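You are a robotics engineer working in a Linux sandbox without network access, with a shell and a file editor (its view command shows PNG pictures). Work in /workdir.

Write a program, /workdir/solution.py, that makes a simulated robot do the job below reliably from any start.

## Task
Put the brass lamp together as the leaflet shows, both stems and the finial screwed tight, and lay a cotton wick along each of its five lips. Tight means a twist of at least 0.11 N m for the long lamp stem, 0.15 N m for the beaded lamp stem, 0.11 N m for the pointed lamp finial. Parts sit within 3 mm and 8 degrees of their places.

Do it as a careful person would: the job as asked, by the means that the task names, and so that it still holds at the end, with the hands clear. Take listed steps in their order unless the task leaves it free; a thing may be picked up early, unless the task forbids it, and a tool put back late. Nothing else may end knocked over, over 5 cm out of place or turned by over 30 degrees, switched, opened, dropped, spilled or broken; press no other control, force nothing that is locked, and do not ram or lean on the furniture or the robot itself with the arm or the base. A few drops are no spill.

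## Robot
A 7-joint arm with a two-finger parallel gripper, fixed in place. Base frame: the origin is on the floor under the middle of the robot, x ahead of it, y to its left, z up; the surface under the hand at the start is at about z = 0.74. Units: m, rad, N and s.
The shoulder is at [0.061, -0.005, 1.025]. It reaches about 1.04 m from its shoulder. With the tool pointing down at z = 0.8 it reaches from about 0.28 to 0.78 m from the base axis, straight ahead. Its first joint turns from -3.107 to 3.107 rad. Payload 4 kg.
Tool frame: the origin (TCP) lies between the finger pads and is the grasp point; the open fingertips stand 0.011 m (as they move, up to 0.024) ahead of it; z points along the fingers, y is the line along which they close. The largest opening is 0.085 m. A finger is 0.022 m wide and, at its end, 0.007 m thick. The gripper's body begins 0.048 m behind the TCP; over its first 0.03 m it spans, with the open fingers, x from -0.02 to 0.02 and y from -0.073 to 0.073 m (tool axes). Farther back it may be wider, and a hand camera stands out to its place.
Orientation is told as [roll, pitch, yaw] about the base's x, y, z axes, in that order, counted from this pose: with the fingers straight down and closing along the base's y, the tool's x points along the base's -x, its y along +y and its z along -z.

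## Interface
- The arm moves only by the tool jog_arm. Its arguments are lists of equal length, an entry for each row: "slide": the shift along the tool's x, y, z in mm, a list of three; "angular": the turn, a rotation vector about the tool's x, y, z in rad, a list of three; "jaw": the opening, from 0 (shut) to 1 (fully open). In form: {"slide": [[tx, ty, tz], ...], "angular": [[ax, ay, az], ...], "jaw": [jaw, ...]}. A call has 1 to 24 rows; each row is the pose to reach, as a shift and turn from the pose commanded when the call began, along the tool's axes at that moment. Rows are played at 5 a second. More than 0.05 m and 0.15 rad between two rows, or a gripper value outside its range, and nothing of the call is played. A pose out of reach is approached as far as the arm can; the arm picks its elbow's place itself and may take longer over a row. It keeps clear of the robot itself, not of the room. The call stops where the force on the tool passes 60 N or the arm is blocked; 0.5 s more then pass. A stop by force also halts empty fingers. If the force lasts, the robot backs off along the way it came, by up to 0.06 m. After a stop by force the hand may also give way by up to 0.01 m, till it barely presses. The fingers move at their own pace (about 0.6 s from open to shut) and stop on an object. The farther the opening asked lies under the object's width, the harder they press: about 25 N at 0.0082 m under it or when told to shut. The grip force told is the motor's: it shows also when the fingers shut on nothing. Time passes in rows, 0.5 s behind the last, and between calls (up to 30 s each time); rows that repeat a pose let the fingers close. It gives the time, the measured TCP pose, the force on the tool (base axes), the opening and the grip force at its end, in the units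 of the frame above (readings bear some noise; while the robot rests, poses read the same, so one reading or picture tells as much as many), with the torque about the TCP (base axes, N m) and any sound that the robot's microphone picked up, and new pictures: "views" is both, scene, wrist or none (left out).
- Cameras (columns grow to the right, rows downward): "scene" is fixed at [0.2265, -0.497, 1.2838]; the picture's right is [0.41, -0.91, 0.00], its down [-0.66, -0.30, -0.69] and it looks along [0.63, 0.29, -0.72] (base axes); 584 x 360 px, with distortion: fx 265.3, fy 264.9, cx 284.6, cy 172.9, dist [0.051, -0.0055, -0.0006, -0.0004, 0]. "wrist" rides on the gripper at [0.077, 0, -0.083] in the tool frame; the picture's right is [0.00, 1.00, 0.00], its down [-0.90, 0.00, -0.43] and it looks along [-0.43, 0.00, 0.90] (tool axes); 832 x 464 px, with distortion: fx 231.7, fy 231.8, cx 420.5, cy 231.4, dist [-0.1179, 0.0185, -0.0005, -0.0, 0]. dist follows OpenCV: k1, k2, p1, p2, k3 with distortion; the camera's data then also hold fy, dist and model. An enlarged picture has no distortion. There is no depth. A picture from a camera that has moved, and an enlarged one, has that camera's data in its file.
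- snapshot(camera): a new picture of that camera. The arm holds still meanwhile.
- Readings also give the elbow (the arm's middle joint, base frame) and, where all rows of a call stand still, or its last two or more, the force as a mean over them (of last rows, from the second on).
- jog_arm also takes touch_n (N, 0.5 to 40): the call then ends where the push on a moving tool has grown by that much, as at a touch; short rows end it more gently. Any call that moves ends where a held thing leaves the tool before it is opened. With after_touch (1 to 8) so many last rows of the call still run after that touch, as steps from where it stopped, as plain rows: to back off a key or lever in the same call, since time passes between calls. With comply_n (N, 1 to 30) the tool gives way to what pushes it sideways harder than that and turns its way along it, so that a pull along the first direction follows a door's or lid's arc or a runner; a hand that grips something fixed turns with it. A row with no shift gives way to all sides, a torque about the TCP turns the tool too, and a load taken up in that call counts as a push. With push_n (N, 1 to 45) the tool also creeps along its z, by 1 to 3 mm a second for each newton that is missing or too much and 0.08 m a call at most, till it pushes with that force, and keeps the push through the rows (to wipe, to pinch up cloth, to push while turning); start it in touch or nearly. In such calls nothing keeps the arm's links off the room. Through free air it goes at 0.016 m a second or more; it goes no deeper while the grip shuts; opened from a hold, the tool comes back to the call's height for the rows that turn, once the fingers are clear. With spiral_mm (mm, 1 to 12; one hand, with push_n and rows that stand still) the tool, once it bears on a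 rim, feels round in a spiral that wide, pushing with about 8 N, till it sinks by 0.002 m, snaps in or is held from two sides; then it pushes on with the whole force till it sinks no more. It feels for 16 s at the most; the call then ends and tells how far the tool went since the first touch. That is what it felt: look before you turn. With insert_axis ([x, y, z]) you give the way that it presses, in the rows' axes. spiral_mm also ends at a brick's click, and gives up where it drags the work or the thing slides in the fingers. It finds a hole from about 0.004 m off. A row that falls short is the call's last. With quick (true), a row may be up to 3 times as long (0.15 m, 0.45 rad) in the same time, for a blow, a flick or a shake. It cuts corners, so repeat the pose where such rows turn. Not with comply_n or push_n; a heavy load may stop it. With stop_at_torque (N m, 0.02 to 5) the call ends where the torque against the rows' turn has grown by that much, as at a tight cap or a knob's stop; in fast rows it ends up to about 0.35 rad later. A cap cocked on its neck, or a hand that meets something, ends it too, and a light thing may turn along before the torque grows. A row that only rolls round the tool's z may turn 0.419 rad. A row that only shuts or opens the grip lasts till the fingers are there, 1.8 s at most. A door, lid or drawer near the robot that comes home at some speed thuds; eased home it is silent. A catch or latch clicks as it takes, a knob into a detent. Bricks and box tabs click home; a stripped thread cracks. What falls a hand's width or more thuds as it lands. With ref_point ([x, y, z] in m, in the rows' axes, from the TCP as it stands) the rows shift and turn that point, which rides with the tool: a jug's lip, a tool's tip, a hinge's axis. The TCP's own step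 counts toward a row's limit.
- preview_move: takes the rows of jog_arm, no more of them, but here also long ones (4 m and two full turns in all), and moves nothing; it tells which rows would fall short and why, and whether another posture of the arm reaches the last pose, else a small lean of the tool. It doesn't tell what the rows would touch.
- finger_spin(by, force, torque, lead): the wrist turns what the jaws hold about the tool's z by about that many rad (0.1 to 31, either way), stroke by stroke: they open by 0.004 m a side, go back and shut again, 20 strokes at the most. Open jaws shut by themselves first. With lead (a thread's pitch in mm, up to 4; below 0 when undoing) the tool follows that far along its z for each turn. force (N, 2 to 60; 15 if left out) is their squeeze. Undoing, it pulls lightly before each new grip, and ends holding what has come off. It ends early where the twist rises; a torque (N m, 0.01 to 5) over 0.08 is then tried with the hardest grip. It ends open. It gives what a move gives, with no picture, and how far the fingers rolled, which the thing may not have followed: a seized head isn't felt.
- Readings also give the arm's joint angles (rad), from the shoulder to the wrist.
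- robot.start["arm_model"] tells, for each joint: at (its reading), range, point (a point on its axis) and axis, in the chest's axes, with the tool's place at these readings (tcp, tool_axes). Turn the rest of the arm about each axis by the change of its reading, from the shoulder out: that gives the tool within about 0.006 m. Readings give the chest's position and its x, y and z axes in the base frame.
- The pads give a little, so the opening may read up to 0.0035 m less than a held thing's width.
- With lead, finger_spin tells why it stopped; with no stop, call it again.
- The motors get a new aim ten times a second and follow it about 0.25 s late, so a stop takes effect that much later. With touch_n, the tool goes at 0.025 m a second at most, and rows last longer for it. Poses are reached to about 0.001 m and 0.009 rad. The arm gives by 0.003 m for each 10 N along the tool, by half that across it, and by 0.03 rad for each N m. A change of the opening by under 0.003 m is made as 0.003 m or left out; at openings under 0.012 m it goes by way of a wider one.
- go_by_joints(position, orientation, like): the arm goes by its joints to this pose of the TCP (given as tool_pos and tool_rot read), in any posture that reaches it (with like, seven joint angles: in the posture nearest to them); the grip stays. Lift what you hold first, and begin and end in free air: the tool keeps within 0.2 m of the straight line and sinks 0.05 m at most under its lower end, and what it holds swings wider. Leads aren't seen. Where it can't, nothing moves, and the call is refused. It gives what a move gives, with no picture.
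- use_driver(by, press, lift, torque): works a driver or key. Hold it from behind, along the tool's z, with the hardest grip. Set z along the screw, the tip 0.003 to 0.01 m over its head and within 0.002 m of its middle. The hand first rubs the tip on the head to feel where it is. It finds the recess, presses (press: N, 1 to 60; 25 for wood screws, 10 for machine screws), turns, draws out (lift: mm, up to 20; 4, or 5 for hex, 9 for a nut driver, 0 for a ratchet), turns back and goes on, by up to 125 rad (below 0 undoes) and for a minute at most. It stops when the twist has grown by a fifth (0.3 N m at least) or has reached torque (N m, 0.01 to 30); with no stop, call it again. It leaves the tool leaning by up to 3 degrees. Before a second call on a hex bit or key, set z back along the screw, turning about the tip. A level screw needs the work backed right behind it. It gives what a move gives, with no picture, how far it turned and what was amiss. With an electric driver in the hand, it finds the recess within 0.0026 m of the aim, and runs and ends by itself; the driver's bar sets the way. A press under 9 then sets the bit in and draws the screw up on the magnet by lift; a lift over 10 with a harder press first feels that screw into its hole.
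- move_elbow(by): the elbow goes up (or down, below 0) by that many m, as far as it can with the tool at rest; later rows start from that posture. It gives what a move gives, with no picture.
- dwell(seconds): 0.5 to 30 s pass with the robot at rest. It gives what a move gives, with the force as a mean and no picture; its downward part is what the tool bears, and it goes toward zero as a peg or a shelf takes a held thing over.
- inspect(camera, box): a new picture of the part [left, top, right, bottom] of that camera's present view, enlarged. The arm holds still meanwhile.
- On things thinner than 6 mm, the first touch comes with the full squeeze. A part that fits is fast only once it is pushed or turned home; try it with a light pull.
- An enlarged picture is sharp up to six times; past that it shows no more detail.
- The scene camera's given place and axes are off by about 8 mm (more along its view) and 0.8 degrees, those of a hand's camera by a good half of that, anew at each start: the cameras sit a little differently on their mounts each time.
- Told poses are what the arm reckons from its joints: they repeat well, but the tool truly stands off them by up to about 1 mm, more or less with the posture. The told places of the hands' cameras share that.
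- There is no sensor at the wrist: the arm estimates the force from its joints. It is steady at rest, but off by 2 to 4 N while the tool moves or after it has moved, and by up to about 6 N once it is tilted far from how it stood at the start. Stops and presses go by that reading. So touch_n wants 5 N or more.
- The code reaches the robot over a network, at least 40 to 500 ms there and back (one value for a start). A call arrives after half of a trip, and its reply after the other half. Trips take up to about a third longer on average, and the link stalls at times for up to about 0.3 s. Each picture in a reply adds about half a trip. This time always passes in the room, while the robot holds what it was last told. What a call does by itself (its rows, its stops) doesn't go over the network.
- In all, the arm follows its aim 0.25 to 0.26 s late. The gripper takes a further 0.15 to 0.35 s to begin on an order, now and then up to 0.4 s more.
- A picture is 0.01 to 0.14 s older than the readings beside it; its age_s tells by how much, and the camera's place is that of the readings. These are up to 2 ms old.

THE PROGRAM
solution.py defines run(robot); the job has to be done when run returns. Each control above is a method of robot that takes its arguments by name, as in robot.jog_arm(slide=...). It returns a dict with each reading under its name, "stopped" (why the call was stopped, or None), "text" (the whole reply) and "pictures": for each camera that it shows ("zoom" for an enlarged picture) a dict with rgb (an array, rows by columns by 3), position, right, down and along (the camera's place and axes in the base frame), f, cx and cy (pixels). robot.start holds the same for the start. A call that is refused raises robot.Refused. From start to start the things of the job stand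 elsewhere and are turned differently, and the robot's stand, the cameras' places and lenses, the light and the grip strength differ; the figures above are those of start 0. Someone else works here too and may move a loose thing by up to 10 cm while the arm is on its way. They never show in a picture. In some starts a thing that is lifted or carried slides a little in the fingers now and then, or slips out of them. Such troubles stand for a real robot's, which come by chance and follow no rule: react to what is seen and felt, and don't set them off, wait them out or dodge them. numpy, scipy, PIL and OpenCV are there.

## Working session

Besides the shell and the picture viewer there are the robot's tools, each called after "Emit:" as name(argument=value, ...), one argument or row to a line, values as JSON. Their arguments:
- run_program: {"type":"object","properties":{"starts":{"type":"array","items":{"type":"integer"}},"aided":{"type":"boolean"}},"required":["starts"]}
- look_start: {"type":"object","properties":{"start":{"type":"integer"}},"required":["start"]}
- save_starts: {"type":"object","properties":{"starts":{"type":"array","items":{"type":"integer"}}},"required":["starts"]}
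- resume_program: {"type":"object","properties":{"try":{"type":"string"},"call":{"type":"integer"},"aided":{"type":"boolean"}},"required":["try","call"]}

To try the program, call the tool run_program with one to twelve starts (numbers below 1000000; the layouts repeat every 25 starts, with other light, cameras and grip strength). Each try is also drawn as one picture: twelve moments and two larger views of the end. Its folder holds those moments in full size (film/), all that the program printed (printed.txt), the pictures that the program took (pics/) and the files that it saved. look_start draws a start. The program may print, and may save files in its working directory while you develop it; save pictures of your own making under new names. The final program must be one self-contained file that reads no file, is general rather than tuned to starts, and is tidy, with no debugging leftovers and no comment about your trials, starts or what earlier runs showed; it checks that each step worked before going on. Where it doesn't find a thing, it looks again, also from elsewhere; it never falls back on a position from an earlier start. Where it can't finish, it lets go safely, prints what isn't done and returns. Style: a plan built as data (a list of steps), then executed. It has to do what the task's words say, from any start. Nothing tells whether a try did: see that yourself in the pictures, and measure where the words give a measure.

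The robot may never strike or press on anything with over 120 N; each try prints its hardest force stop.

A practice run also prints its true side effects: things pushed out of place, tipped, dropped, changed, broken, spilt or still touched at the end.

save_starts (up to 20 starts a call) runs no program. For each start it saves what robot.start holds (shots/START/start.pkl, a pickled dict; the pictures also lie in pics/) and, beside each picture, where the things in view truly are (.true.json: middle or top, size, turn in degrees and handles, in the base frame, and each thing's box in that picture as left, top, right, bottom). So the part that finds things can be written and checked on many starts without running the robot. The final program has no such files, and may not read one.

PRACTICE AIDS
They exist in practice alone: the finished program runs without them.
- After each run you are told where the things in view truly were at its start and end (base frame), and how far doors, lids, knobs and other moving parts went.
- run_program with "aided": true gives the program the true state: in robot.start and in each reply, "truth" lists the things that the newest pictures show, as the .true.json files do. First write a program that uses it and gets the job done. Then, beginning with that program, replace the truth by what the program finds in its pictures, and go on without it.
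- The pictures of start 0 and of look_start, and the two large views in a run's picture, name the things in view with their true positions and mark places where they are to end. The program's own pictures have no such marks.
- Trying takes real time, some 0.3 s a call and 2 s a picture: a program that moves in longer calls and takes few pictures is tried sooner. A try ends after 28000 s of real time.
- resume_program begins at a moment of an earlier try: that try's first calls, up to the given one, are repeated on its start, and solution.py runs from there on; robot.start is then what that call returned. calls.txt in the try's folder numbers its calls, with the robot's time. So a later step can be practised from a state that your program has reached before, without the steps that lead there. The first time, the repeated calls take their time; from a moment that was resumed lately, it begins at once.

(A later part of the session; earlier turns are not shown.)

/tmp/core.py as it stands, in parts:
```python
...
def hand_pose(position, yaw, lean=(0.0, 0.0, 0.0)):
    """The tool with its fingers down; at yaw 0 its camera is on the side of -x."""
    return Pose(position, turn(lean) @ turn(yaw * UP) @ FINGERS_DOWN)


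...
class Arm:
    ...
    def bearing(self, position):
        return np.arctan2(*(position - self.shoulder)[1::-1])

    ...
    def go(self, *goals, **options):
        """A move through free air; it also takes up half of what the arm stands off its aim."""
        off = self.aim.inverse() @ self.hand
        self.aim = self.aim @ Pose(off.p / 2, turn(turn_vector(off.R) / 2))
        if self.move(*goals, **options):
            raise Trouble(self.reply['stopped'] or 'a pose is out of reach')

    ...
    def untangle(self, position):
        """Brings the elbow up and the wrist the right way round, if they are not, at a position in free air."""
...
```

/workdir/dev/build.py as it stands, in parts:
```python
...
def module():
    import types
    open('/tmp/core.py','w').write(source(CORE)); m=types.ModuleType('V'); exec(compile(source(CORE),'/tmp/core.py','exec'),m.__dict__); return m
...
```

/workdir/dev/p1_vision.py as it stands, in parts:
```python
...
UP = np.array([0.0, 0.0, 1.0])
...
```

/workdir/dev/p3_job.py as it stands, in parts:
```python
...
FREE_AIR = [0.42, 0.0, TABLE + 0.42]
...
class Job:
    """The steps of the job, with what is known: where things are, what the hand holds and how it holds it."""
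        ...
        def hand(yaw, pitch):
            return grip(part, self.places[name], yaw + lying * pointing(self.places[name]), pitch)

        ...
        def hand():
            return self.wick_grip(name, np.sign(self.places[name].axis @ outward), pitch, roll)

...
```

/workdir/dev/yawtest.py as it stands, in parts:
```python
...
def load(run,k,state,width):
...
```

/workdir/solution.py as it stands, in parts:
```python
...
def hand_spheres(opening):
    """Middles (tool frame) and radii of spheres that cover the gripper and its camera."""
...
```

```bash
cd /workdir; cat dev/p2_arm.py; cat dev/fall.py; cat dev/dbg.py; cat dev/build.py
```

```text
# ---------------------------------------------------------------- the arm

FULL_OPENING = 0.085
UPPER_ARM, FOREARM, WRIST_LENGTH = 0.42, 0.314, 0.31
WRIST_REACH, WRIST_BEND = 0.715, 1.96
ELBOW_UP = [0, 0.3, 0, 1.4, 0, 1.4, 0]


class Trouble(Exception):
    """A step did not come out as it should."""


def hand_pose(position, yaw, lean=(0.0, 0.0, 0.0)):
    """The tool with its fingers down; at yaw 0 its camera is on the side of -x."""
    return Pose(position, turn(lean) @ turn(yaw * UP) @ FINGERS_DOWN)


def yaw_and_lean(hand):
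    lean = turn_onto(-UP, hand.axis)
    return Pose(hand.p, lean.T @ hand.R @ FINGERS_DOWN).yaw, turn_vector(lean)


class Arm:
    """Moves the tool to poses in the base frame and takes the hand camera's pictures."""

    def __init__(self, robot):
        self.robot = robot
        self.mount = Pose([0, 0, 0])
        self.shoulder = np.add(robot.start['chest position'], robot.start['arm_model']['point'][1])
        self.note(robot.start)
        self.aim, self.opening = self.hand, min(self.width, FULL_OPENING)
        self.lens = View(robot.start['pictures']['wrist'])
        self.bracket = self.hand.inverse() @ self.lens.told
        pixels = self.lens.colours[::4, ::4].reshape(-1, 3)
        plain = pixels[(pixels.min(1) > 0.75 * pixels.max(1)) & (pixels.min(1) > 30)]
        self.grey = np.median(plain / plain[:, 1:2], axis=0) if len(plain) else np.ones(3)

    def note(self, reply):
        self.reply = reply
        self.hand = Pose(reply['tool_pos'], Rotation.from_euler('xyz', reply['tool_rot']).as_matrix() @ FINGERS_DOWN)
        self.width = reply['width']
        return reply

    def bearing(self, position):
        return np.arctan2(*(position - self.shoulder)[1::-1])

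    def wrist_angle(self, hand):
        """About where the last joint stands at this pose."""
        return wrap(yaw_and_lean(hand)[0] - self.bearing(hand.p) - np.pi)

    def stretch(self, hand):
        return np.linalg.norm(hand.p - WRIST_LENGTH * hand.axis - self.shoulder)

    def wrist_joints(self, hand):
        """The angles of the last three joints at this pose, with the elbow up."""
        to_wrist, length = unit(hand.p - WRIST_LENGTH * hand.axis - self.shoulder), self.stretch(hand)
        droop = np.arccos(np.clip((length ** 2 + FOREARM ** 2 - UPPER_ARM ** 2) / (2 * length * FOREARM), -1, 1))
        level = unit(np.cross(UP, to_wrist))
        forearm = turn(level * droop) @ to_wrist
        hinge = unit(np.cross(forearm, hand.axis))
        return (np.arctan2(np.cross(hinge, level) @ forearm, level @ hinge),
                np.arccos(np.clip(forearm @ hand.axis, -1, 1)),
                np.arctan2(hinge @ hand.R[:, 0], -hinge @ hand.R[:, 1]))

    def overreach(self, hand):
        """Grows from 0 where the arm is near its full stretch or its wrist is bent as far as it goes."""
        return 300 * max(self.stretch(hand) - WRIST_REACH, 0) + 20 * max(self.wrist_joints(hand)[1] - WRIST_BEND, 0)

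    def strain(self, hand):
        """A cost that grows where the arm overreaches, is folded up, or has its wrist straight or near a limit."""
        swivel, bend, roll = np.abs(self.wrist_joints(hand))
        return (self.overreach(hand) + 100 * max(0.36 - self.stretch(hand), 0) + 10 * max(0.3 - bend, 0)
                + 5 * max(swivel - 1.3, 0) + 5 * max(max(roll, abs(self.wrist_angle(hand))) - 2.5, 0))

    def drawn_in(self, hand):
        """The pose, brought as much nearer to the robot as the arm makes it necessary."""
        for _ in range(100):
            if not self.overreach(hand):
                break
            hand = hand.shifted(-3 * MM * heading(self.bearing(hand.p)))
        return hand

    def play(self, poses, **options):
        """Runs through the poses; tells whether a touch or a stop ended that early."""
        while poses:
            rows, poses = poses[:21], poses[21:]
            steps = [self.aim.inverse() @ pose for pose in rows]
            reply = self.note(self.robot.jog_arm(
                slide=[(step.p / MM).tolist() for step in steps],
                angular=[turn_vector(step.R).tolist() for step in steps],
                jaw=[self.opening / FULL_OPENING] * len(rows), views='none', **options))
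            if reply['stopped'] or 'out of reach' in reply['text']:
                self.aim = self.hand
                return True
            self.aim = rows[-1]
        return False

    def line(self, start, goal, pace, wrist):
        """Poses from start, where the last joint is at wrist, straight to goal, easing in and out."""
        (yaw, lean), (_, goal_lean) = yaw_and_lean(start), yaw_and_lean(goal)
        here = wrist + wrap(self.wrist_angle(start) - wrist)
        swing = self.wrist_angle(goal) - here + self.bearing(goal.p) - self.bearing(start.p)
        if abs(wrap(swing)) < 0.3 and abs(here + wrap(swing)) < 3.5:
            swing = wrap(swing)
        rows = max(np.linalg.norm(goal.p - start.p) / pace, np.hypot(swing, np.linalg.norm(goal_lean - lean)) / 0.125)
        speeds = np.array([1.0] if rows <= 0.5 else [0.5] + [1.0] * int(np.ceil(rows - 1)) + [0.5])
        poses = [hand_pose(start.p + s * (goal.p - start.p), yaw + s * swing, lean + s * (goal_lean - lean))
                 for s in np.cumsum(speeds) / speeds.sum()]
        return poses, here + swing - self.bearing(goal.p) + self.bearing(start.p)

    def move(self, *goals, pace=0.04, opening=None, rest=3, **options):
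        """Goes straight from goal to goal; tells whether it was stopped on the way."""
        self.opening = self.opening if opening is None else opening
        poses, start, wrist = [], self.aim, self.reply['joint angles'][6]
        for goal in goals:
            part, wrist = self.line(start, goal, pace, wrist)
            poses, start = poses + part, goal
        return self.play(poses + poses[-1:] * rest, **options)

    def go(self, *goals, **options):
        """A move through free air; it also takes up half of what the arm stands off its aim."""
        off = self.aim.inverse() @ self.hand
        self.aim = self.aim @ Pose(off.p / 2, turn(turn_vector(off.R) / 2))
        if self.move(*goals, **options):
            raise Trouble(self.reply['stopped'] or 'a pose is out of reach')

    def settle(self, goal, point=(0, 0, 0)):
        """Goes to a near goal until the point (tool frame) is as close to its place as the arm can bring it."""
        for tolerance in np.array([0.3, 0.4, 0.5, 0.6, 0.7]) * MM:
            if (np.linalg.norm(self.hand.apply(point) - goal.apply(point)) < tolerance
                    and np.linalg.norm(turn_vector(self.hand.R @ goal.R.T)) < 0.012):
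                break
            self.go(goal, pace=0.02)

    def feel(self, shift, force, pace=2 * MM):
        """Shifts the tool until it touches something; tells whether it did."""
        return self.move(self.aim.shifted(shift), pace=pace, rest=0, touch_n=force)

    def feel_to(self, goal, beyond=0.0, force=6, pace=2 * MM):
        """Feels its way to the goal or a little beyond; a touch well before it has to be felt again, more firmly."""
        way = unit(goal.p - self.aim.p)
        for push in (force, force + 4):
            touched = self.feel(way * ((goal.p - self.aim.p) @ way + beyond), push, pace)
            if not touched or (goal.p - self.hand.p) @ way < 2.5 * MM:
                return True
        return False

    def untangle(self, position):
        """Brings the elbow up and the wrist the right way round, if they are not, at a position in free air."""
        joints = self.reply['joint angles']
        if joints[5] < 0 or abs(joints[2]) > 1.2:
            raised = self.drawn_in(self.hand.shifted(UP * (position[2] - self.hand.p[2])))
            self.move(raised, Pose(position, self.hand.R))
            self.note(self.robot.go_by_joints(position=position, orientation=[0, 0, np.pi], like=ELBOW_UP))
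            self.aim = self.hand

    def jaws(self, opening):
        self.opening = opening
        self.play([self.aim] * 4)

    def view(self, picture):
        """The picture, placed by the tool's reading so that what it shows lies in the tool's own reckoning."""
        view = View(picture, self.hand, self.width, self.grey)
        view.told.p = self.hand.p + view.told.R @ self.bracket.R.T @ self.bracket.p
        view.camera = view.told @ self.mount
        return view

    def look(self):
        return self.view(self.robot.snapshot(camera='wrist')['pictures']['wrist'])

    def framing(self, hand, opening):
        """The hand camera as it would stand at that pose."""
        frame = copy.copy(self.lens)
        frame.camera, frame.hand, frame.width = hand @ self.bracket @ self.mount, hand, opening
        return frame

    def zoom(self, points):
        """An enlarged picture that takes in the points."""
        frame = self.framing(self.hand, self.width)
        pixels = frame.project(points)
        low, high = pixels.min(0), pixels.max(0)
        half = frame.size * np.clip(np.max((high - low + 16) / frame.size), 1 / 6, 0.7) / 2
        middle = np.clip((low + high) / 2, half, frame.size - half)
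        box = [int(v) for v in np.r_[middle - half, middle + half]]
        view = self.view(self.robot.inspect(camera='wrist', box=box)['pictures']['zoom'])
        view.distance = view.camera.p[2] - points[:, 2].mean()
        return view
import random as _rnd
_SPOTS = [(0.132, 0.05, 0.0), (0.11, 0.5, 0.3), (0.12, 1.5, 1.2), (0.125, -0.4, -1.0), (0.10, 3.1, 0.0), (0.14, 0.0, 1.4), (0.105, -1.5, -0.4), (0.115, 2.4, 0.8), (0.10, 0.0, 0.2), (0.15, -0.8, 0.7), (0.09, -2.3, -0.8), (0.09, 1.0, 1.0)]
def _bowl_wicks(job):
    job.travel(hand_pose([0.5, job.places['lamp'].p[1], job.table + 0.4], np.pi)); r = job.robot.snapshot(camera='wrist')
    return [(t['name'][-4:], np.round(np.array(t['centre']) * 1000).astype(int).tolist()) for t in r['truth'] if (t['name'] == 'cotton wick' and t['centre'][2] > 0.9) or t['name'] == 'lamp foot']
def _fall(job, k):
    arm = job.arm
    if not job.wicks(): return
    if not job.held: job.take_wick(0)
    name, lamp = job.held, job.places['lamp'].p; r, a, yaw = _SPOTS[k]
    others = {n: 10 + i for i, n in enumerate(job.wicks()) if n != name}
    spot = flat(lamp) + r * heading(a)
    cost = job.judge(0.012)
    poses = [hand_pose(spot + (job.table + z) * UP, yaw + turn_, lean * np.cross(UP, heading(a))) for z in (0.05, 0.08) for turn_ in (0, np.pi) for lean in (0, 0.2, 0.4, 0.6)]
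    g = job.gauge(0.012, *job.places.keys() - {'lamp'})
    goal = min(poses, key=lambda h: cost(h) + 300 * max(0.02 - g(h, h), 0) + 0.3 * np.arccos(-h.axis[2]))
    _log('DROP', k, (goal.p - lamp) * 1000)
    job.travel(goal); arm.jaws(12 * MM); job.held = None; job.robot.dwell(seconds=1)
    for n, i in others.items(): job.laid[i] = n
    job.recover(False); res = 'FAIL'
    for n in range(4):
        t = attempt(job, Job.take_wick, 0)
        if t is None: res = f'ok{n}'; break
        _log('   retry', t); where = job.places.get(name); job.recover(False)
        if 'cannot get' in str(t) and n: break
    where = job.home if res != 'FAIL' else None
    _log('RESULT', k, res, *(((where.apply(WICK.middle) - lamp) * 1000, 'heading %.0f' % np.degrees(pointing(where))) if where else ()), _bowl_wicks(job))
    for n, i in others.items(): del job.laid[i]
    if res == 'FAIL': job.laid[30 + k] = name
PLAN = [(f'd{k}', _step(20 + k, f'd{k}', _fall), (k,)) for k in range(len(_SPOTS))]
ATTEMPTS = 3


# ================= DEBUG TAIL (not part of the final program)
import time as _time, pickle as _pickle, sys as _sys
np.set_printoptions(suppress=True, precision=2, linewidth=200)
_LOG = open('dbg.txt', 'w'); _N = [0]; _TRUTH = {}; _JOB = [None]; _VIEWS = []
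_NAMES = {'lamp': 'lamp foot', 'long stem': 'long lamp stem', 'ring': 'lamp ring', 'beaded stem': 'beaded lamp stem', 'dish': 'round drip dish', 'bowl': 'star oil bowl', 'finial': 'pointed lamp finial'}
def _log(*a): print(f'[{_N[0]}]', *a, file=_LOG, flush=True)
def _shape_name(s): return next((k for k, v in globals().items() if v is s and k.isupper()), 'LAMP%d' % len(getattr(s, 'members', [])))
_LAST = {}; _REL = [None]; _T0 = [0]
def _watch(n, r):
    job = _JOB[0]; T = [t for t in r.get('truth', []) if 'centre' in t]
    if job is None or not T: return
    hand = Pose(r['tool_pos'], Rotation.from_euler('xyz', r['tool_rot']).as_matrix() @ FINGERS_DOWN) if 'tool_pos' in r else job.arm.hand
    near = None
    if job.held:
        key = _NAMES.get(job.held, 'cotton wick'); c = [t for t in T if t['name'] == key]
        if c and job.arm.opening == 0 and r.get('width', 0) < job.arm.width + 0.003:
            near = min(c, key=lambda t: np.linalg.norm(hand.p - t['centre'])); rel = hand.inverse().apply(near['centre']) * 1000
            if _REL[0] is None or np.linalg.norm(rel - _REL[0]) > 2.0:
                _log('   INHAND' if _REL[0] is None else '   SLID', key, rel, 'tilt', near.get('tilt'), 'by', rel - (rel if _REL[0] is None else _REL[0]), 'z %.0f' % (hand.p[2] * 1000), 'dt %.1f' % (job.arm.reply['t'] - _T0[0])); _REL[0] = rel
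    else: _REL[0] = None; _T0[0] = r.get('t', _T0[0])
    for t in T:
        if t['name'] == 'cotton wick' or 'napkin' in t['name']: continue
        c = np.array(t['centre']); old = _LAST.get(t['name']); _LAST[t['name']] = None if t is near else c
        if old is not None and t is not near and np.linalg.norm(c - old) > 0.008: _log('   MOVED', t['name'], old * 1000, c * 1000, 'tilt', t.get('tilt'), 'hand', hand.p * 1000)
class _Spy:
    def __init__(self, robot): self._r = robot; self.start = robot.start; self.Refused = robot.Refused
    def __getattr__(self, n):
        f = getattr(self._r, n)
        def g(**k):
            r = f(**k); _N[0] += 1
            if n in ('snapshot', 'inspect'):
                _TRUTH.clear(); _TRUTH['all'] = r.get('truth', [])
            _watch(n, r)
            if r.get('stopped') or n == 'finger_spin' or 'out of reach' in r['text'] or 'sound' in r['text']:
                _log(n, 'STOP', str(r.get('stopped'))[:70], {a: r[a] for a in r if a in ('t', 'tool_pos', 'width', 'wrist_force', 'fingers rolled', 'strokes', 'sound', 'sounds')}, ('REACH ' + ' | '.join(l[:260] for l in r['text'].splitlines() if 'reach' in l) + str(r['joint angles']) + str(r['elbow']) + str(r['tool_rot'])) if 'out of reach' in r['text'] else '')
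            return r
        return g
def _draw(view, shape, pose, screens=()):
    im = view.rgb.copy(); p, px, n = outline(view, shape, pose, screens)
    if len(p):
        sp = max(1.5, (0.35 if shape.colour == 'brass' else 1.2) * MM * view.scale(pose.p)); d, w = view.edges(px, n, sp, shape.colour)
        for q, dd, ww in zip(px, d, w): cv2.circle(im, (int(q[0] * 16), int(q[1] * 16)), 20, (0, 255, 255) if abs(dd) < sp / 2 and ww > 0.3 else (255, 0, 255), -1, cv2.LINE_AA, 4)
    return im
_fit0 = fit; _FITS = []
def fit(views, shape, pose, spread, search=2 * MM, screens=(), *a, **k):
    f = _fit0(views, shape, pose, spread, search, screens, *a, **k); _FITS.append((f, views[0], shape, screens)); return f
def _report(tag):
    if not _FITS: return
    f, view, shape, screens = max(_FITS, key=lambda e: (e[0].quality - 0.35) * e[0].count); n = len(_FITS); _FITS.clear()
    mid = f.pose.apply(UP * shape.height / 2) if not isinstance(shape, Stack) else f.pose.apply(UP * 0.025)
    T = [t for t in _TRUTH.get('all', []) if 'centre' in t]
    t = min(T, key=lambda t: np.linalg.norm(mid - t['centre'])) if T else None
    _log(f'{tag} {_shape_name(shape)} q{f.quality:.2f} n{f.count} x{n}', f.pose.p * 1000, 'tilt %.1f' % np.degrees(f.pose.tilt), *((t['name'].split()[-1], (mid - t['centre']) * 1000, t.get('tilt')) if t else ()))
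    cv2.imwrite(f'd{_N[0]:03d}_{tag}.jpg', _draw(view, shape, f.pose, screens)[::-1, ::-1, ::-1])
def _wrap(cls, name, after=None):
    f = getattr(cls, name)
    def g(self, *a, **k):
        _FITS.clear()
        try: return f(self, *a, **k)
        except Trouble as e: _log('TROUBLE', name, e); raise
        finally:
            _report(name)
            if after: after(self)
    setattr(cls, name, g)
for _n in ('identify', 'sight', 'measure', 'sight_lamp'):
    if hasattr(Job, _n): _wrap(Job, _n)
_wrap(Job, 'check_hold', lambda j: j.held and _log('   hold', j.hold.p * 1000, 'axis', j.hold.axis * 57.3, 'w', j.arm.width))
_on0 = Job.on_stud
def _on(self, name):
    r = _on0(self, name); _report('on_stud'); _log('   on_stud', name, None if r is None else r.p * 1000); return r
Job.on_stud = _on
_settle0 = Arm.settle
def _settle(self, goal, *a):
    n = _N[0]; _settle0(self, goal, *a); m = self.hand.inverse() @ goal
    if np.linalg.norm(m.p) > 0.7 * MM: _log('settle', _N[0] - n, m.p * 1000, turn_vector(m.R) * 57.3)
Arm.settle = _settle
def _state(job): return dict(shapes={k: ([(_shape_name(s), p.p, p.R) for s, p in v.members] if isinstance(v, Stack) else _shape_name(v)) for k, v in job.shapes.items()}, places={k: (v.p, v.R) for k, v in job.places.items()}, mount=(job.arm.mount.p, job.arm.mount.R), table=job.table, back=job.back, laid=job.laid, call=_N[0], start={k: v for k, v in job.robot.start.items() if k != 'truth'})
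def _step(k, text, step):
    def g(job, *a):
        _JOB[0] = job; _log('=====', k, text, 't', job.arm.reply['t'], 'cpu %.0f' % _time.process_time(), 'q', np.array(job.arm.reply['joint angles']))
        if not job.held: _pickle.dump(_state(job), open(f'state{k}.pkl', 'wb'))
        try: step(job, *a)
        except Trouble as e: _log('TROUBLE', text, e); raise
        if k == 1: _log('mount', job.arm.mount.p * 1000, turn_vector(job.arm.mount.R) * 57.3, job.places['lamp'].p * 1000)
        if k == 0: _log({n: (p.p * 1000).round().tolist() for n, p in job.places.items()})
        _pickle.dump(_state(job), open(f'state{k + 1}.pkl', 'wb'))
    return g
PLAN = [(t, _step(k, t, s), a) for k, (t, s, a) in enumerate(PLAN)]
_run0 = run
def run(robot):
    import io, contextlib
    out = io.StringIO()
    with contextlib.redirect_stdout(out): _run0(_Spy(robot))
    lines = out.getvalue().splitlines(); _log('END', lines); print(len(lines), 'troubles;', lines[-1][:90] if lines else '')
_jaws0 = Arm.jaws
def _jaws(self, o):
    _jaws0(self, o); _log('   jaws %.1f -> %.1f' % (o * 1000, self.width * 1000), self.hand.p * 1000)
Arm.jaws = _jaws
_in0 = Job.in_lip
def _true_off(job, number):
    lip = job.lip(number); T = _TRUTH.get('all', [])
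    foot = [t for t in T if t['name'] == 'star oil bowl']; W = [np.array(t['centre']) for t in T if t['name'] == 'cotton wick']
    if not W: return None
    w = min(W, key=lambda w: np.linalg.norm(w - lip.p)); return lip.inverse().apply(w) * 1000
def _in(self, number):
    r = _in0(self, number); _report('in_lip')
    _log('wick', number, *((r.apply(WICK.middle) * 1000, r.axis * 57.3) if r is not None else ('NONE',)), 'true', _true_off(self, number)); return r
Job.in_lip = _in
if hasattr(Job, 'check_wick_hold'):
    _cw0 = Job.check_wick_hold
    def _cw(self):
        _FITS.clear(); h0 = self.hold; b = self.hold.apply(WICK.middle) * 1000; r = _cw0(self); v = _FITS[0][1]; _pickle.dump(dict(rgb=v.rgb, cam=(v.camera.p, v.camera.R), focal=v.focal, centre=v.centre, hand=(v.hand.p, v.hand.R), width=v.width, grey=self.arm.grey, distance=v.distance, hold=(h0.p, h0.R)), open(f'hold{_N[0]}.pkl', 'wb')); _report('wickhold'); r = r or self.hold
        _log('   wickhold', b, r.apply(WICK.middle) * 1000, r.axis * 57.3)
    Job.check_wick_hold = _cw
_lg0 = Job.let_go
def _lg(self, gap):
    if self.held.startswith('wick') and self.arm.hand.p[2] > 0.95:
        n = min(range(5), key=lambda n: np.linalg.norm(self.lip(n).p - self.arm.hand.p)); rel = self.lip(n).inverse() @ self.arm.hand @ self.hold
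        _log('RELEASE', n, rel.apply(WICK.middle) * 1000, rel.axis * 57.3, 'roll %.1f' % (57.3 * self.arm.hand.R[2, 1]))
    _lg0(self, gap)
Job.let_go = _lg
_wu0 = Job.way_up
def _wu(self, hand, level, opening):
    r = _wu0(self, hand, level, opening)
    if len(r) > 1:
        g = self.gauge(opening, *self.places.keys() - {'lamp'}); st = self.arm.drawn_in(hand.shifted(UP * max(level - hand.p[2], 0)))
        _log('DETOUR', (hand.p - self.places['lamp'].p) * 1000, 'lift %.0f' % (1000 * (r[0].p - hand.p)[2]), (r[1].p - r[0].p) * 1000, 'room start %.0f straight %.0f legs %.0f %.0f' % tuple(1000 * x for x in (g(hand, hand), g(hand, st), g(hand, *r[:2]), g(*r[1:]))))
    return r
Job.way_up = _wu
import sys, os
D='/workdir/dev/'
def source(names): return ''.join(open(D+n+'.py').read() for n in names if os.path.exists(D+n+'.py'))
CORE=['p1_vision','p1b_parts','p2_arm','p3_job']
def module():
    import types
    open('/tmp/core.py','w').write(source(CORE)); m=types.ModuleType('V'); exec(compile(source(CORE),'/tmp/core.py','exec'),m.__dict__); return m
if __name__=='__main__':
    open('/workdir/solution.py','w').write(source(CORE+sys.argv[1:])); compile(open('/workdir/solution.py').read(),'s','exec')
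```

```bash
cd /workdir; ls runs/062_start78 | head -80; cut -c1-330 runs/062_start78/dbg.txt | head -120
```

```text
calls.txt
d302_sight.jpg
d304_measure.jpg
d304_sight.jpg
d326_identify.jpg
d330_sight.jpg
d332_measure.jpg
d332_sight.jpg
d339_sight.jpg
d341_sight.jpg
d347_identify.jpg
d349_identify.jpg
d352_sight.jpg
d354_measure.jpg
d354_sight.jpg
d378_sight.jpg
d380_measure.jpg
d380_sight.jpg
d396_sight.jpg
d398_measure.jpg
d398_sight.jpg
dbg.txt
film
film.png
pics
printed.txt
solution.py
state20.pkl
state21.pkl
[300] ===== 20 d0 t 865.6 cpu 1 q [ 0.23  0.5   0.52  1.18 -0.24  1.52 -2.4 ]
[302] sight WICK q0.90 n73 x1 [ 560.86 -322.37  754.97] tilt 89.1 wick [ 1.68  4.12 -4.65] 0
[304] sight WICK q0.86 n73 x1 [ 558.55 -323.82  755.51] tilt 86.6 wick [-0.45  2.64 -3.08] 0
[304] measure WICK q0.91 n146 x1 [ 558.57 -326.77  760.84] tilt 90.2 wick [-0.43 -0.27  0.77] 0
[310] settle 5 [ 0.31  0.13 -0.65] [-0.02  0.05 -0.09]
[312]    jaws 0.0 -> 5.7 [ 558.7 -303.9  780.8]
[313]    INHAND cotton wick [ 2.84 -0.4  20.31] tilt 3 by [0. 0. 0.] z 810 dt 0.0
[313] DROP 0 [131.84   6.6   80.  ]
[313] DETOUR [131.84   6.6   80.  ] lift 40 [-80.   138.56   0.  ] room start 24 straight 11 legs 21 22
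[319]    jaws 12.0 -> 12.0 [732.3  -5.6 818.6]
[326] identify WICK q0.68 n73 x16 [708.98 -12.96 765.14] tilt 111.2 wick [-4.15 -0.3  14.66] 0
[326] DETOUR [141.02  41.82  99.02] lift 0 [-80.   138.56   0.  ] room start 1 straight -14 legs -2 50
[330] sight WICK q0.65 n73 x16 [709.35 -10.99 754.35] tilt 106.9 wick [-3.29  0.58  5.53] 0
[332] sight WICK q0.79 n73 x1 [713.   -13.22 750.18] tilt 102.5 wick [ 0.91 -0.59  3.1 ] 0
[332] measure WICK q0.87 n146 x1 [710.98 -13.15 744.46] tilt 92.9 wick [-0.59 -0.52  1.25] 0
[332]    retry something is in the way to the wick
[332] DETOUR [133.07  -3.37  60.86] lift 0 [  0. 160.   0.] room start 14 straight -16 legs 10 56
[334] DETOUR [100.29 -51.25  84.49] lift 40 [-40.   -69.28   0.  ] room start 31 straight 2 legs 23 26
[339] sight WICK q0.69 n73 x16 [708.04 -11.06 737.54] tilt 94.6 wick [-3.54  2.38 -6.34] 0
[341] TROUBLE sight the wick 2 is not where it was
[341] sight WICK q0.61 n73 x30 [697.44 -12.75 726.18] tilt 51.6 wick [-19.17   0.33  -1.22] 0
[341] TROUBLE measure the wick 2 is not where it was
[341]    retry the wick 2 is not where it was
[342] DETOUR [105.57  -0.17 108.26] lift 40 [  0. 120.   0.] room start 16 straight 7 legs 15 25
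[347] identify WICK q0.88 n74 x1 [ 697.95 -326.14  754.83] tilt 91.2 wick [ 0.99  0.35 -5.64] 0
[349] identify WICK q0.62 n73 x16 [709.32 -18.31 749.6 ] tilt 90.7 wick [-2.2  -5.12  7.29] 0
[349] DETOUR [ 99.   -55.61  90.54] lift 40 [-40.   -69.28   0.  ] room start 27 straight 5 legs 18 26
[352] sight WICK q0.65 n73 x16 [710.75 -13.58 743.09] tilt 85.0 wick [-0.92 -1.52  3.16] 0
[354] sight WICK q0.62 n73 x16 [709.85 -13.18 739.28] tilt 83.2 wick [-1.85 -0.53  0.06] 0
[354] measure WICK q0.69 n146 x3 [709.84 -13.02 741.06] tilt 87.0 wick [-1.74 -0.51  0.31] 0
[359]    jaws 0.0 -> 5.7 [731.1 -14.4 764.4]
[360]    INHAND cotton wick [ 5.11 -0.76 21.38] tilt 1 by [0. 0. 0.] z 795 dt 0.0
[360] DETOUR [129.37  -2.07  55.46] lift 40 [ -80.   -138.56    0.  ] room start 26 straight 0 legs 19 25
[364] RESULT 0 ok2 [131.73  -2.08   3.17] heading -4 [('foot', [601, -12, 765]), ('wick', [505, -12, 1117]), ('wick', [585, -46, 952]), ('wick', [564, -7, 952])]
[364] ===== 21 d1 t 1020.0 cpu 10 q [-0.09  0.31 -0.09  1.19  0.03  1.65  0.  ]
[364] DROP 1 [96.53 52.74 80.  ]
[365] jog_arm STOP stopped in row 17: the force on the tool passed its limit at 66 N (the {'t': 1024.0, 'tool_pos': [0.7028, 0.0385, 0.8664], 'wrist_force': [2.0, 0.2, -0.2], 'width': 0.0057} 
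[365] TROUBLE d1 stopped in row 17: the force on the tool passed its limit at 66 N (the readings are from after the stop); the commanded pose is now the measured one
[366]    jaws 0.0 -> 5.7 [703.7  37.4 868.1]
[366] DETOUR [129.57  -1.94  60.26] lift 40 [ -80.   -138.56    0.  ] room start 26 straight -1 legs 18 26
[372]    jaws 17.7 -> 17.9 [731.4 -14.6 764.2]
[373] ===== 21 d1 t 1050.5 cpu 11 q [-0.04  1.17 -0.04  0.72  0.03  1.29 -0.05]
[373] DETOUR [130.47  -2.57  42.36] lift 40 [ -80.   -138.56    0.  ] room start 28 straight 7 legs 15 26
[378] sight WICK q0.95 n73 x1 [ 695.37 -327.82  763.46] tilt 91.2 wick [-1.35 -1.32  2.95] 0
[380] sight WICK q0.85 n73 x1 [ 696.12 -328.22  763.34] tilt 91.8 wick [-0.74 -1.73  2.62] 0
[380] measure WICK q0.92 n146 x1 [ 696.45 -326.79  760.99] tilt 90.4 wick [-0.5  -0.29  0.84] 0
[384]    jaws 0.0 -> 5.2 [ 694.  -304.3  780.5]
[385]    INHAND cotton wick [ 1.43 -0.47 19.93] tilt 18 by [0. 0. 0.] z 810 dt 0.0
[385] DROP 1 [96.53 52.74 80.  ]
[387] jog_arm STOP stopped in row 12: the force on the tool passed its limit at 67 N (the {'t': 1088.0, 'tool_pos': [0.703, 0.037, 0.87], 'wrist_force': [1.0, -0.7, 2.3], 'width': 0.0052} 
[387] TROUBLE d1 stopped in row 12: the force on the tool passed its limit at 67 N (the readings are from after the stop); the commanded pose is now the measured one
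[388]    jaws 0.0 -> 5.2 [702.9  37.5 870.5]
[392]    jaws 17.2 -> 16.9 [ 695.2 -304.8  781.1]
[393] ===== 21 d1 t 1106.5 cpu 13 q [-0.51  1.2   0.1   0.62 -0.31  1.32 -0.93]
[396] sight WICK q0.86 n73 x1 [ 695.48 -325.85  761.84] tilt 90.8 wick [-0.5   0.65  1.53] 0
[398] sight WICK q0.79 n73 x1 [ 695.64 -325.5   761.37] tilt 89.9 wick [-0.33  1.    1.43] 0
[398] measure WICK q0.88 n146 x1 [ 695.7  -326.05  761.  ] tilt 90.4 wick [-0.28  0.45  0.84] 0
[403]    jaws 0.0 -> 5.7 [ 693.4 -301.2  781. ]
[404]    INHAND cotton wick [ 2.56  0.68 20.49] tilt 4 by [0. 0. 0.] z 810 dt 0.0
[404] DROP 1 [96.53 52.74 80.  ]
[406] jog_arm STOP stopped in row 9: the force on the tool passed its limit at 64 N (the  {'t': 1135.7, 'tool_pos': [0.7048, 0.0372, 0.8783], 'wrist_force': [2.3, 0.8, -0.1], 'width': 0.0057} 
[406] TROUBLE d1 stopped in row 9: the force on the tool passed its limit at 64 N (the readings are from after the stop); the commanded pose is now the measured one
[407]    jaws 0.0 -> 5.7 [702.2  36.9 871. ]
[410] jog_arm STOP stopped in row 21: the force on the tool changed by as much as was ask {'t': 1149.3, 'tool_pos': [0.6899, -0.3018, 0.7812], 'wrist_force': [1.1, -0.6, 1.2], 'width': 0.0057} 
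[411]    jaws 17.7 -> 17.9 [ 691.3 -301.4  781.4]
[412] END ['d1: stopped in row 17: the force on the tool passed its limit at 66 N (the readings are from after the stop); the commanded pose is now the measured one', 'd1: stopped in row 12: the force on the tool passed its limit at 67 N (the readings are from after the stop); the commanded pose is now the measured one', 'd1: st
```

```bash
cd /workdir; diff <(python3 - <<'E'
print(open('/workdir/dev/final_v9.py').read(),end='')
E
) solution.py
```

```text
901a902,938
>     def gauge(self, opening, *but):
>         """A measure for ways through poses that are turned alike: the least room from hand and load to things."""
>         things = cKDTree(self.obstacles(*but))
>         middles, radii = hand_spheres(opening)
>         if self.held:
>             load = self.hold.apply(np.vstack(self.shapes[self.held].patches))[::23]
>             middles, radii = np.vstack([middles, load]), np.r_[radii, np.full(len(load), 5 * MM)]
> 
>         def room(*poses):
>             track = np.vstack([np.linspace(start.p, end.p, 2 + int(np.linalg.norm(end.p - start.p) / (10 * MM)))
>                                for start, end in zip(poses, poses[1:])])
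>             return np.min(things.query(middles @ poses[0].R.T + track[:, None])[0] - radii)
> 
>         return room
> 
>     def way_up(self, hand, level, opening):
>         """The poses that lead from this one up to the level: straight, or out and round the lamp beside it."""
>         def way(lift, shift):
>             out = hand.shifted(lift * UP + shift)
>             return [hand.shifted(lift * UP), out, self.arm.drawn_in(out.shifted(UP * max(level - out.p[2], 0)))]
> 
>         straight = way(0, 0)[-1:]
>         if ('lamp' not in self.places or hand.p[2] > self.table + PARTS['bowl'].seat
>                 or np.linalg.norm(flat(hand.p - self.places['lamp'].p)) < 45 * MM):
>             return straight
>         to_lamp = self.gauge(opening, *self.places.keys() - {'lamp'})
>         if to_lamp(hand, *straight) > min(to_lamp(hand, hand) - 1 * MM, 15 * MM):
>             return straight
>         room, cost = self.gauge(opening), self.judge(opening)
> 
>         def risk(poses):
>             near = max(15 * MM - room(hand, *poses[:2]), 0) + max(25 * MM - room(*poses[1:]), 0)
>             return 300 * near + cost(poses[1]) + 5 * np.linalg.norm(poses[1].p - poses[0].p) - 10 * poses[0].p[2]
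> 
>         return min((way(lift, size * heading(yaw))
>                     for lift in (0, 0.02, 0.04) for size in (0.04, 0.08, 0.12, 0.16) for yaw in YAWS[::3]), key=risk)
> 
918,919c955,957
<         rise, cross = (hand.shifted(UP * max(level - hand.p[2], 0)) for hand in (arm.hand, goal))
<         arm.go(arm.drawn_in(rise), arm.drawn_in(cross), goal, opening=opening)
---
>         width = arm.width if opening is None else opening
>         poses = self.way_up(arm.hand, level, max(arm.width, width)) + self.way_up(goal, level, width)[::-1]
>         arm.go(*poses, goal, opening=opening, pace=0.04 if len(poses) == 2 else 0.015)
1064c1102
<         cost = self.judge(opening, name)
---
>         cost, room = self.judge(opening, name), self.gauge(opening, *self.places.keys() - {'lamp'})
1076c1114,1116
<             return cost(pose) + arm.strain(pose.shifted(rise(*choice))) + 2 * np.arccos(-pose.axis[2])
---
>             over = pose.shifted(rise(*choice))
>             near = max(10 * MM - room(pose, over, over.shifted(30 * MM * UP)), 0)
>             return cost(pose) + arm.strain(over) + 300 * near + 2 * np.arccos(-pose.axis[2])
1159c1199
<         arm.move(arm.drawn_in(arm.hand.shifted(rise * UP)), pace=0.012)
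---
>         arm.move(*self.way_up(arm.hand, arm.hand.p[2] + rise, arm.width), pace=0.012)
1321,1322c1361
<         judge, lamp = self.judge(opening, *loose), cKDTree(self.obstacles(*loose))
<         middles, radii = hand_spheres(opening)
---
>         judge, room = self.judge(opening, *loose), self.gauge(opening, *loose)
1332,1333c1371
<             spheres = hand.apply(middles) + np.arange(4)[:, None, None] * 20 * MM * UP
<             return np.min(lamp.query(spheres)[0] - radii) > -1.5 * MM
---
>             return room(hand, hand.shifted(60 * MM * UP)) > -1.5 * MM
```

```bash
cd /workdir; ls runs/062_start78/film runs/062_start78/pics | head -70; cat runs/062_start78/printed.txt | cut -c1-300; sed -n '360,370p' runs/062_start78/calls.txt | cut -c1-400
```

```text
runs/062_start78/film:
00_0s.png
01_32s.png
02_62s.png
03_86s.png
04_174s.png
05_241s.png
06_304s.png
07_458s.png
08_567s.png
09_779s.png
10_968s.png
11_1153s.png

runs/062_start78/pics:
338_zoom.json
338_zoom.png
341_zoom.json
341_zoom.png
343_zoom.json
343_zoom.png
363_wrist.json
363_wrist.png
364_zoom.json
364_zoom.png
365_zoom.json
365_zoom.png
366_zoom.json
366_zoom.png
370_zoom.json
370_zoom.png
372_zoom.json
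372_zoom.png
379_zoom.json
379_zoom.png
381_zoom.json
381_zoom.png
387_wrist.json
387_wrist.png
388_zoom.json
388_zoom.png
389_zoom.json
389_zoom.png
390_zoom.json
390_zoom.png
393_zoom.json
393_zoom.png
395_zoom.json
395_zoom.png
406_wrist.json
406_wrist.png
420_zoom.json
420_zoom.png
422_zoom.json
422_zoom.png
439_zoom.json
439_zoom.png
441_zoom.json
441_zoom.png
4 troubles; Not done: d1; d2; d3; d4; d5; d6; d7; d8; d9; d10; d11
360 1006.5 s jog_arm
361 1012.4 s jog_arm
362 1017.2 s jog_arm
363 1020.0 s jog_arm
364 1020.2 s snapshot
365 1024.0 s jog_arm
366 1025.4 s jog_arm
367 1031.3 s jog_arm
368 1036.2 s jog_arm
369 1041.0 s jog_arm
370 1042.1 s jog_arm
```

View /workdir/runs/062_start78/film.png

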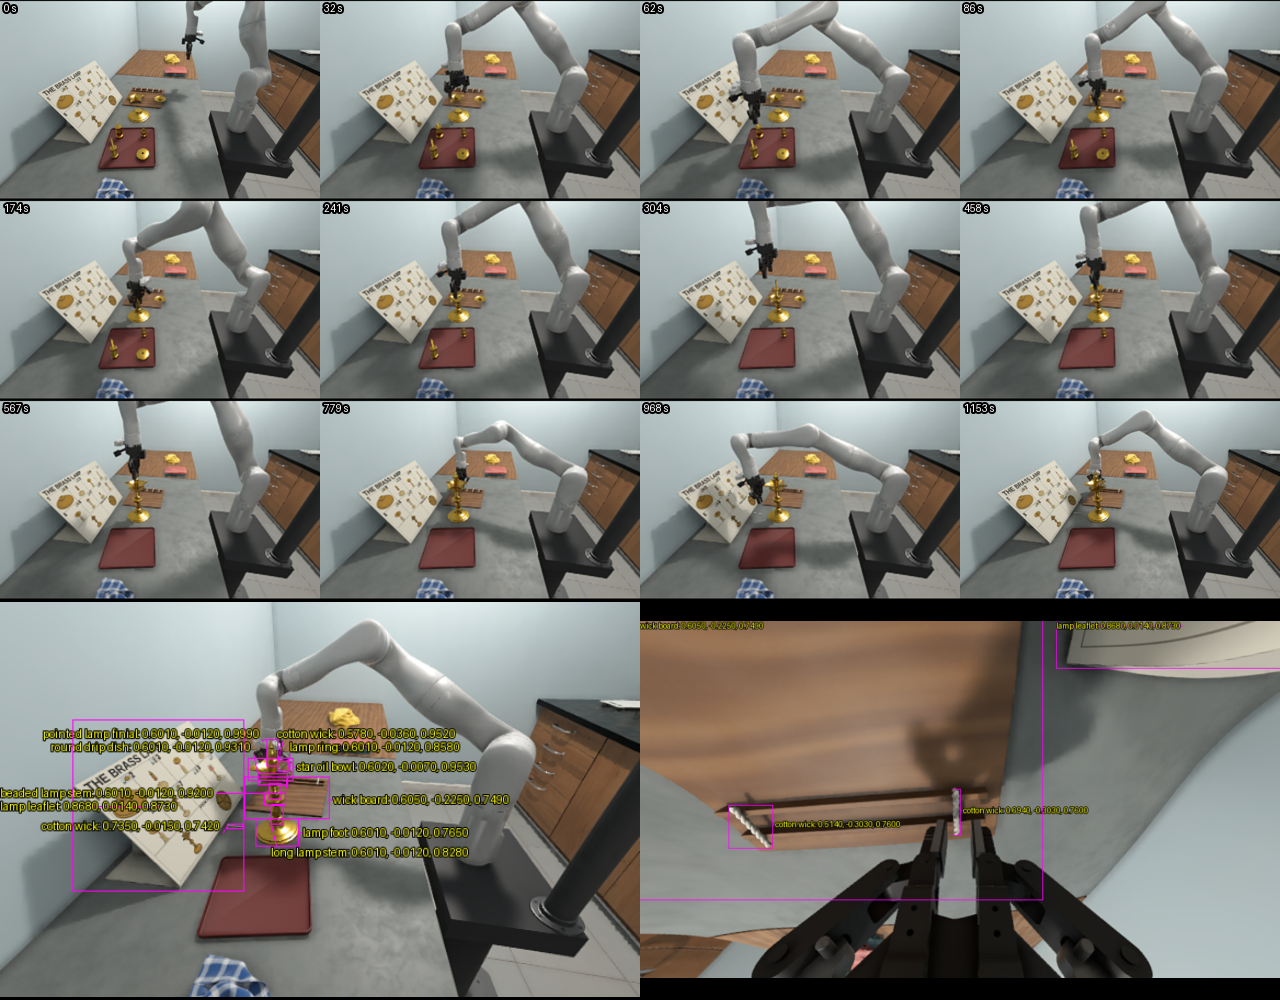

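```bash
cd /workdir; cat > dev/handview.py <<'E'


import pickle as _p
def run(robot):
    job = Job(robot); arm = job.arm; arm.untangle(FREE_AIR); out = []
    cam = robot.start['pictures']['scene']
    def px(p):
        d = p - np.array(cam['position']); v = np.array([d @ cam['right'], d @ cam['down'], d @ cam['along']])
        return np.array([cam['cx'], cam['cy']]) + cam['f'] * v[:2] / v[2]
    spot = np.array([0.53, -0.27, 1.03])
    for opening in (0.016, 0.085):
        for swing in (np.arange(-6, 7) * 0.45 if opening < 0.05 else [2.0, 1.0, 0.4, -0.5, -1.2]):
            arm.go(hand_pose(spot, arm.bearing(spot) + np.pi + swing), opening=opening)
            c = px(spot + 0.09 * UP); box = [int(v) for v in np.r_[np.clip(c - [130, 80], 0, [584 - 260, 360 - 160])]]; box += [box[0] + 260, box[1] + 160]
            r = robot.inspect(camera='scene', box=box)['pictures']['zoom']
            out.append(dict(pic=r, p=arm.hand.p, R=arm.hand.R, w=arm.width, q=arm.reply['joint angles'], elbow=arm.reply['elbow']))
    _p.dump(out, open('hand.pkl', 'wb'))
E
python3 dev/build.py handview
```

```text
(no output)
```

Emit:
run_program(
  starts=[0],
)

```text
start 0: the program ran to its end; ended at 50 s after 36 calls; force stops 0; side effects: none; picture: runs/063_start0/film.png
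truly, at the start (base frame, m): lamp foot middle [0.576, -0.059, 0.765], turned -86.0 degrees; lamp ring middle [0.524, 0.207, 0.752], turned 96.0 degrees; round drip dish middle [0.472, -0.22, 0.756], turned 71.0 degrees; star oil bowl middle [0.665, -0.225, 0.761], turned -90.0 degrees; cotton wick middle [0.513, -0.353, 0.76], turned -90.0 degrees; cotton wick middle [0.559, -0.353, 0.76], turned -90.0 degrees; cotton wick middle [0.605, -0.353, 0.76], turned -90.0 degrees; cotton wick middle [0.651, -0.353, 0.76], turned -90.0 degrees; cotton wick middle [0.697, -0.353, 0.76], turned -90.0 degrees; long lamp stem middle [0.655, 0.11, 0.79], turned 96.0 degrees; beaded lamp stem middle [0.644, 0.22, 0.798], turned 96.0 degrees; pointed lamp finial middle [0.536, 0.097, 0.777], turned 96.0 degrees; wick board middle [0.605, -0.275, 0.749], turned -90.0 degrees; lamp leaflet middle [0.865, -0.047, 0.873], turned -91.0 degrees; lamp stem tray middle [0.59, 0.158, 0.746], turned -84.0 degrees
truly, at the end (base frame, m): lamp foot middle [0.576, -0.059, 0.765], turned -86.0 degrees; lamp ring middle [0.524, 0.207, 0.752], turned 96.0 degrees; round drip dish middle [0.472, -0.22, 0.756], turned 71.0 degrees; star oil bowl middle [0.665, -0.225, 0.761], turned -90.0 degrees; cotton wick middle [0.513, -0.353, 0.76], turned -90.0 degrees; cotton wick middle [0.559, -0.353, 0.76], turned -90.0 degrees; cotton wick middle [0.605, -0.353, 0.76], turned -90.0 degrees; cotton wick middle [0.651, -0.353, 0.76], turned -90.0 degrees; cotton wick middle [0.697, -0.353, 0.76], turned -90.0 degrees; long lamp stem middle [0.655, 0.11, 0.79], turned 96.0 degrees; beaded lamp stem middle [0.644, 0.22, 0.798], turned 96.0 degrees; pointed lamp finial middle [0.536, 0.097, 0.777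], turned 96.0 degrees; wick board middle [0.605, -0.275, 0.749], turned -90.0 degrees; lamp leaflet middle [0.865, -0.047, 0.873], turned -91.0 degrees
```

```bash
cd /workdir; cp dev/final_v9.py solution.py; cat > /tmp/hv.py <<'E'
import sys, pickle, numpy as np, cv2
sys.path.insert(0,'/workdir/dev'); import build; V=build.module()
D=pickle.load(open('/workdir/runs/063_start0/hand.pkl','rb'))
print(D[0]['pic'].keys(), D[0]['pic']['rgb'].shape, D[0]['pic']['f'])
def proj(pic,P):
    d=P-np.array(pic['position']); v=np.c_[d@pic['right'],d@pic['down'],d@pic['along']]
    return np.array([pic['cx'],pic['cy']])+pic['f']*v[:,:2]/v[:,2:], v[:,2]
ims=[]
for i in map(int,sys.argv[2:]):
    e=D[i]; im=e['pic']['rgb'][:,:,::-1].copy(); im=cv2.resize(im,None,fx=2,fy=2,interpolation=cv2.INTER_CUBIC)
    im=(255*(im/255.)**0.7).astype(np.uint8)
    m,r=V.hand_spheres(e['w']); P=e['p']+m@e['R'].T; px,z=proj(e['pic'],P)
    if sys.argv[1]=='1':
        for q,zz,rr in zip(px,z,r): cv2.circle(im,(int(2*q[0]),int(2*q[1])),int(2*e['pic']['f']*rr/zz),(0,255,0),1,cv2.LINE_AA)
    c,_=proj(e['pic'],(e['p']+np.array([0,0,0.09]))[None]); c=(2*c[0]).astype(int)
    H,W=im.shape[:2]; x0=np.clip(c[0]-310,0,W-620); im=im[:,x0:x0+620]
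    cv2.putText(im,str(i),(10,30),0,1,(0,0,255),2); ims.append(im)
rows=[np.hstack(ims[k:k+3]) for k in range(0,len(ims),3)]
cv2.imwrite('/tmp/a.png',np.vstack(rows))
E
python3 /tmp/hv.py 1 0 2 4 6 8 10
```

```text
dict_keys(['position', 'right', 'down', 'along', 'f', 'cx', 'cy', 'age_s', 'rgb']) (359, 584, 3) 606.6
```

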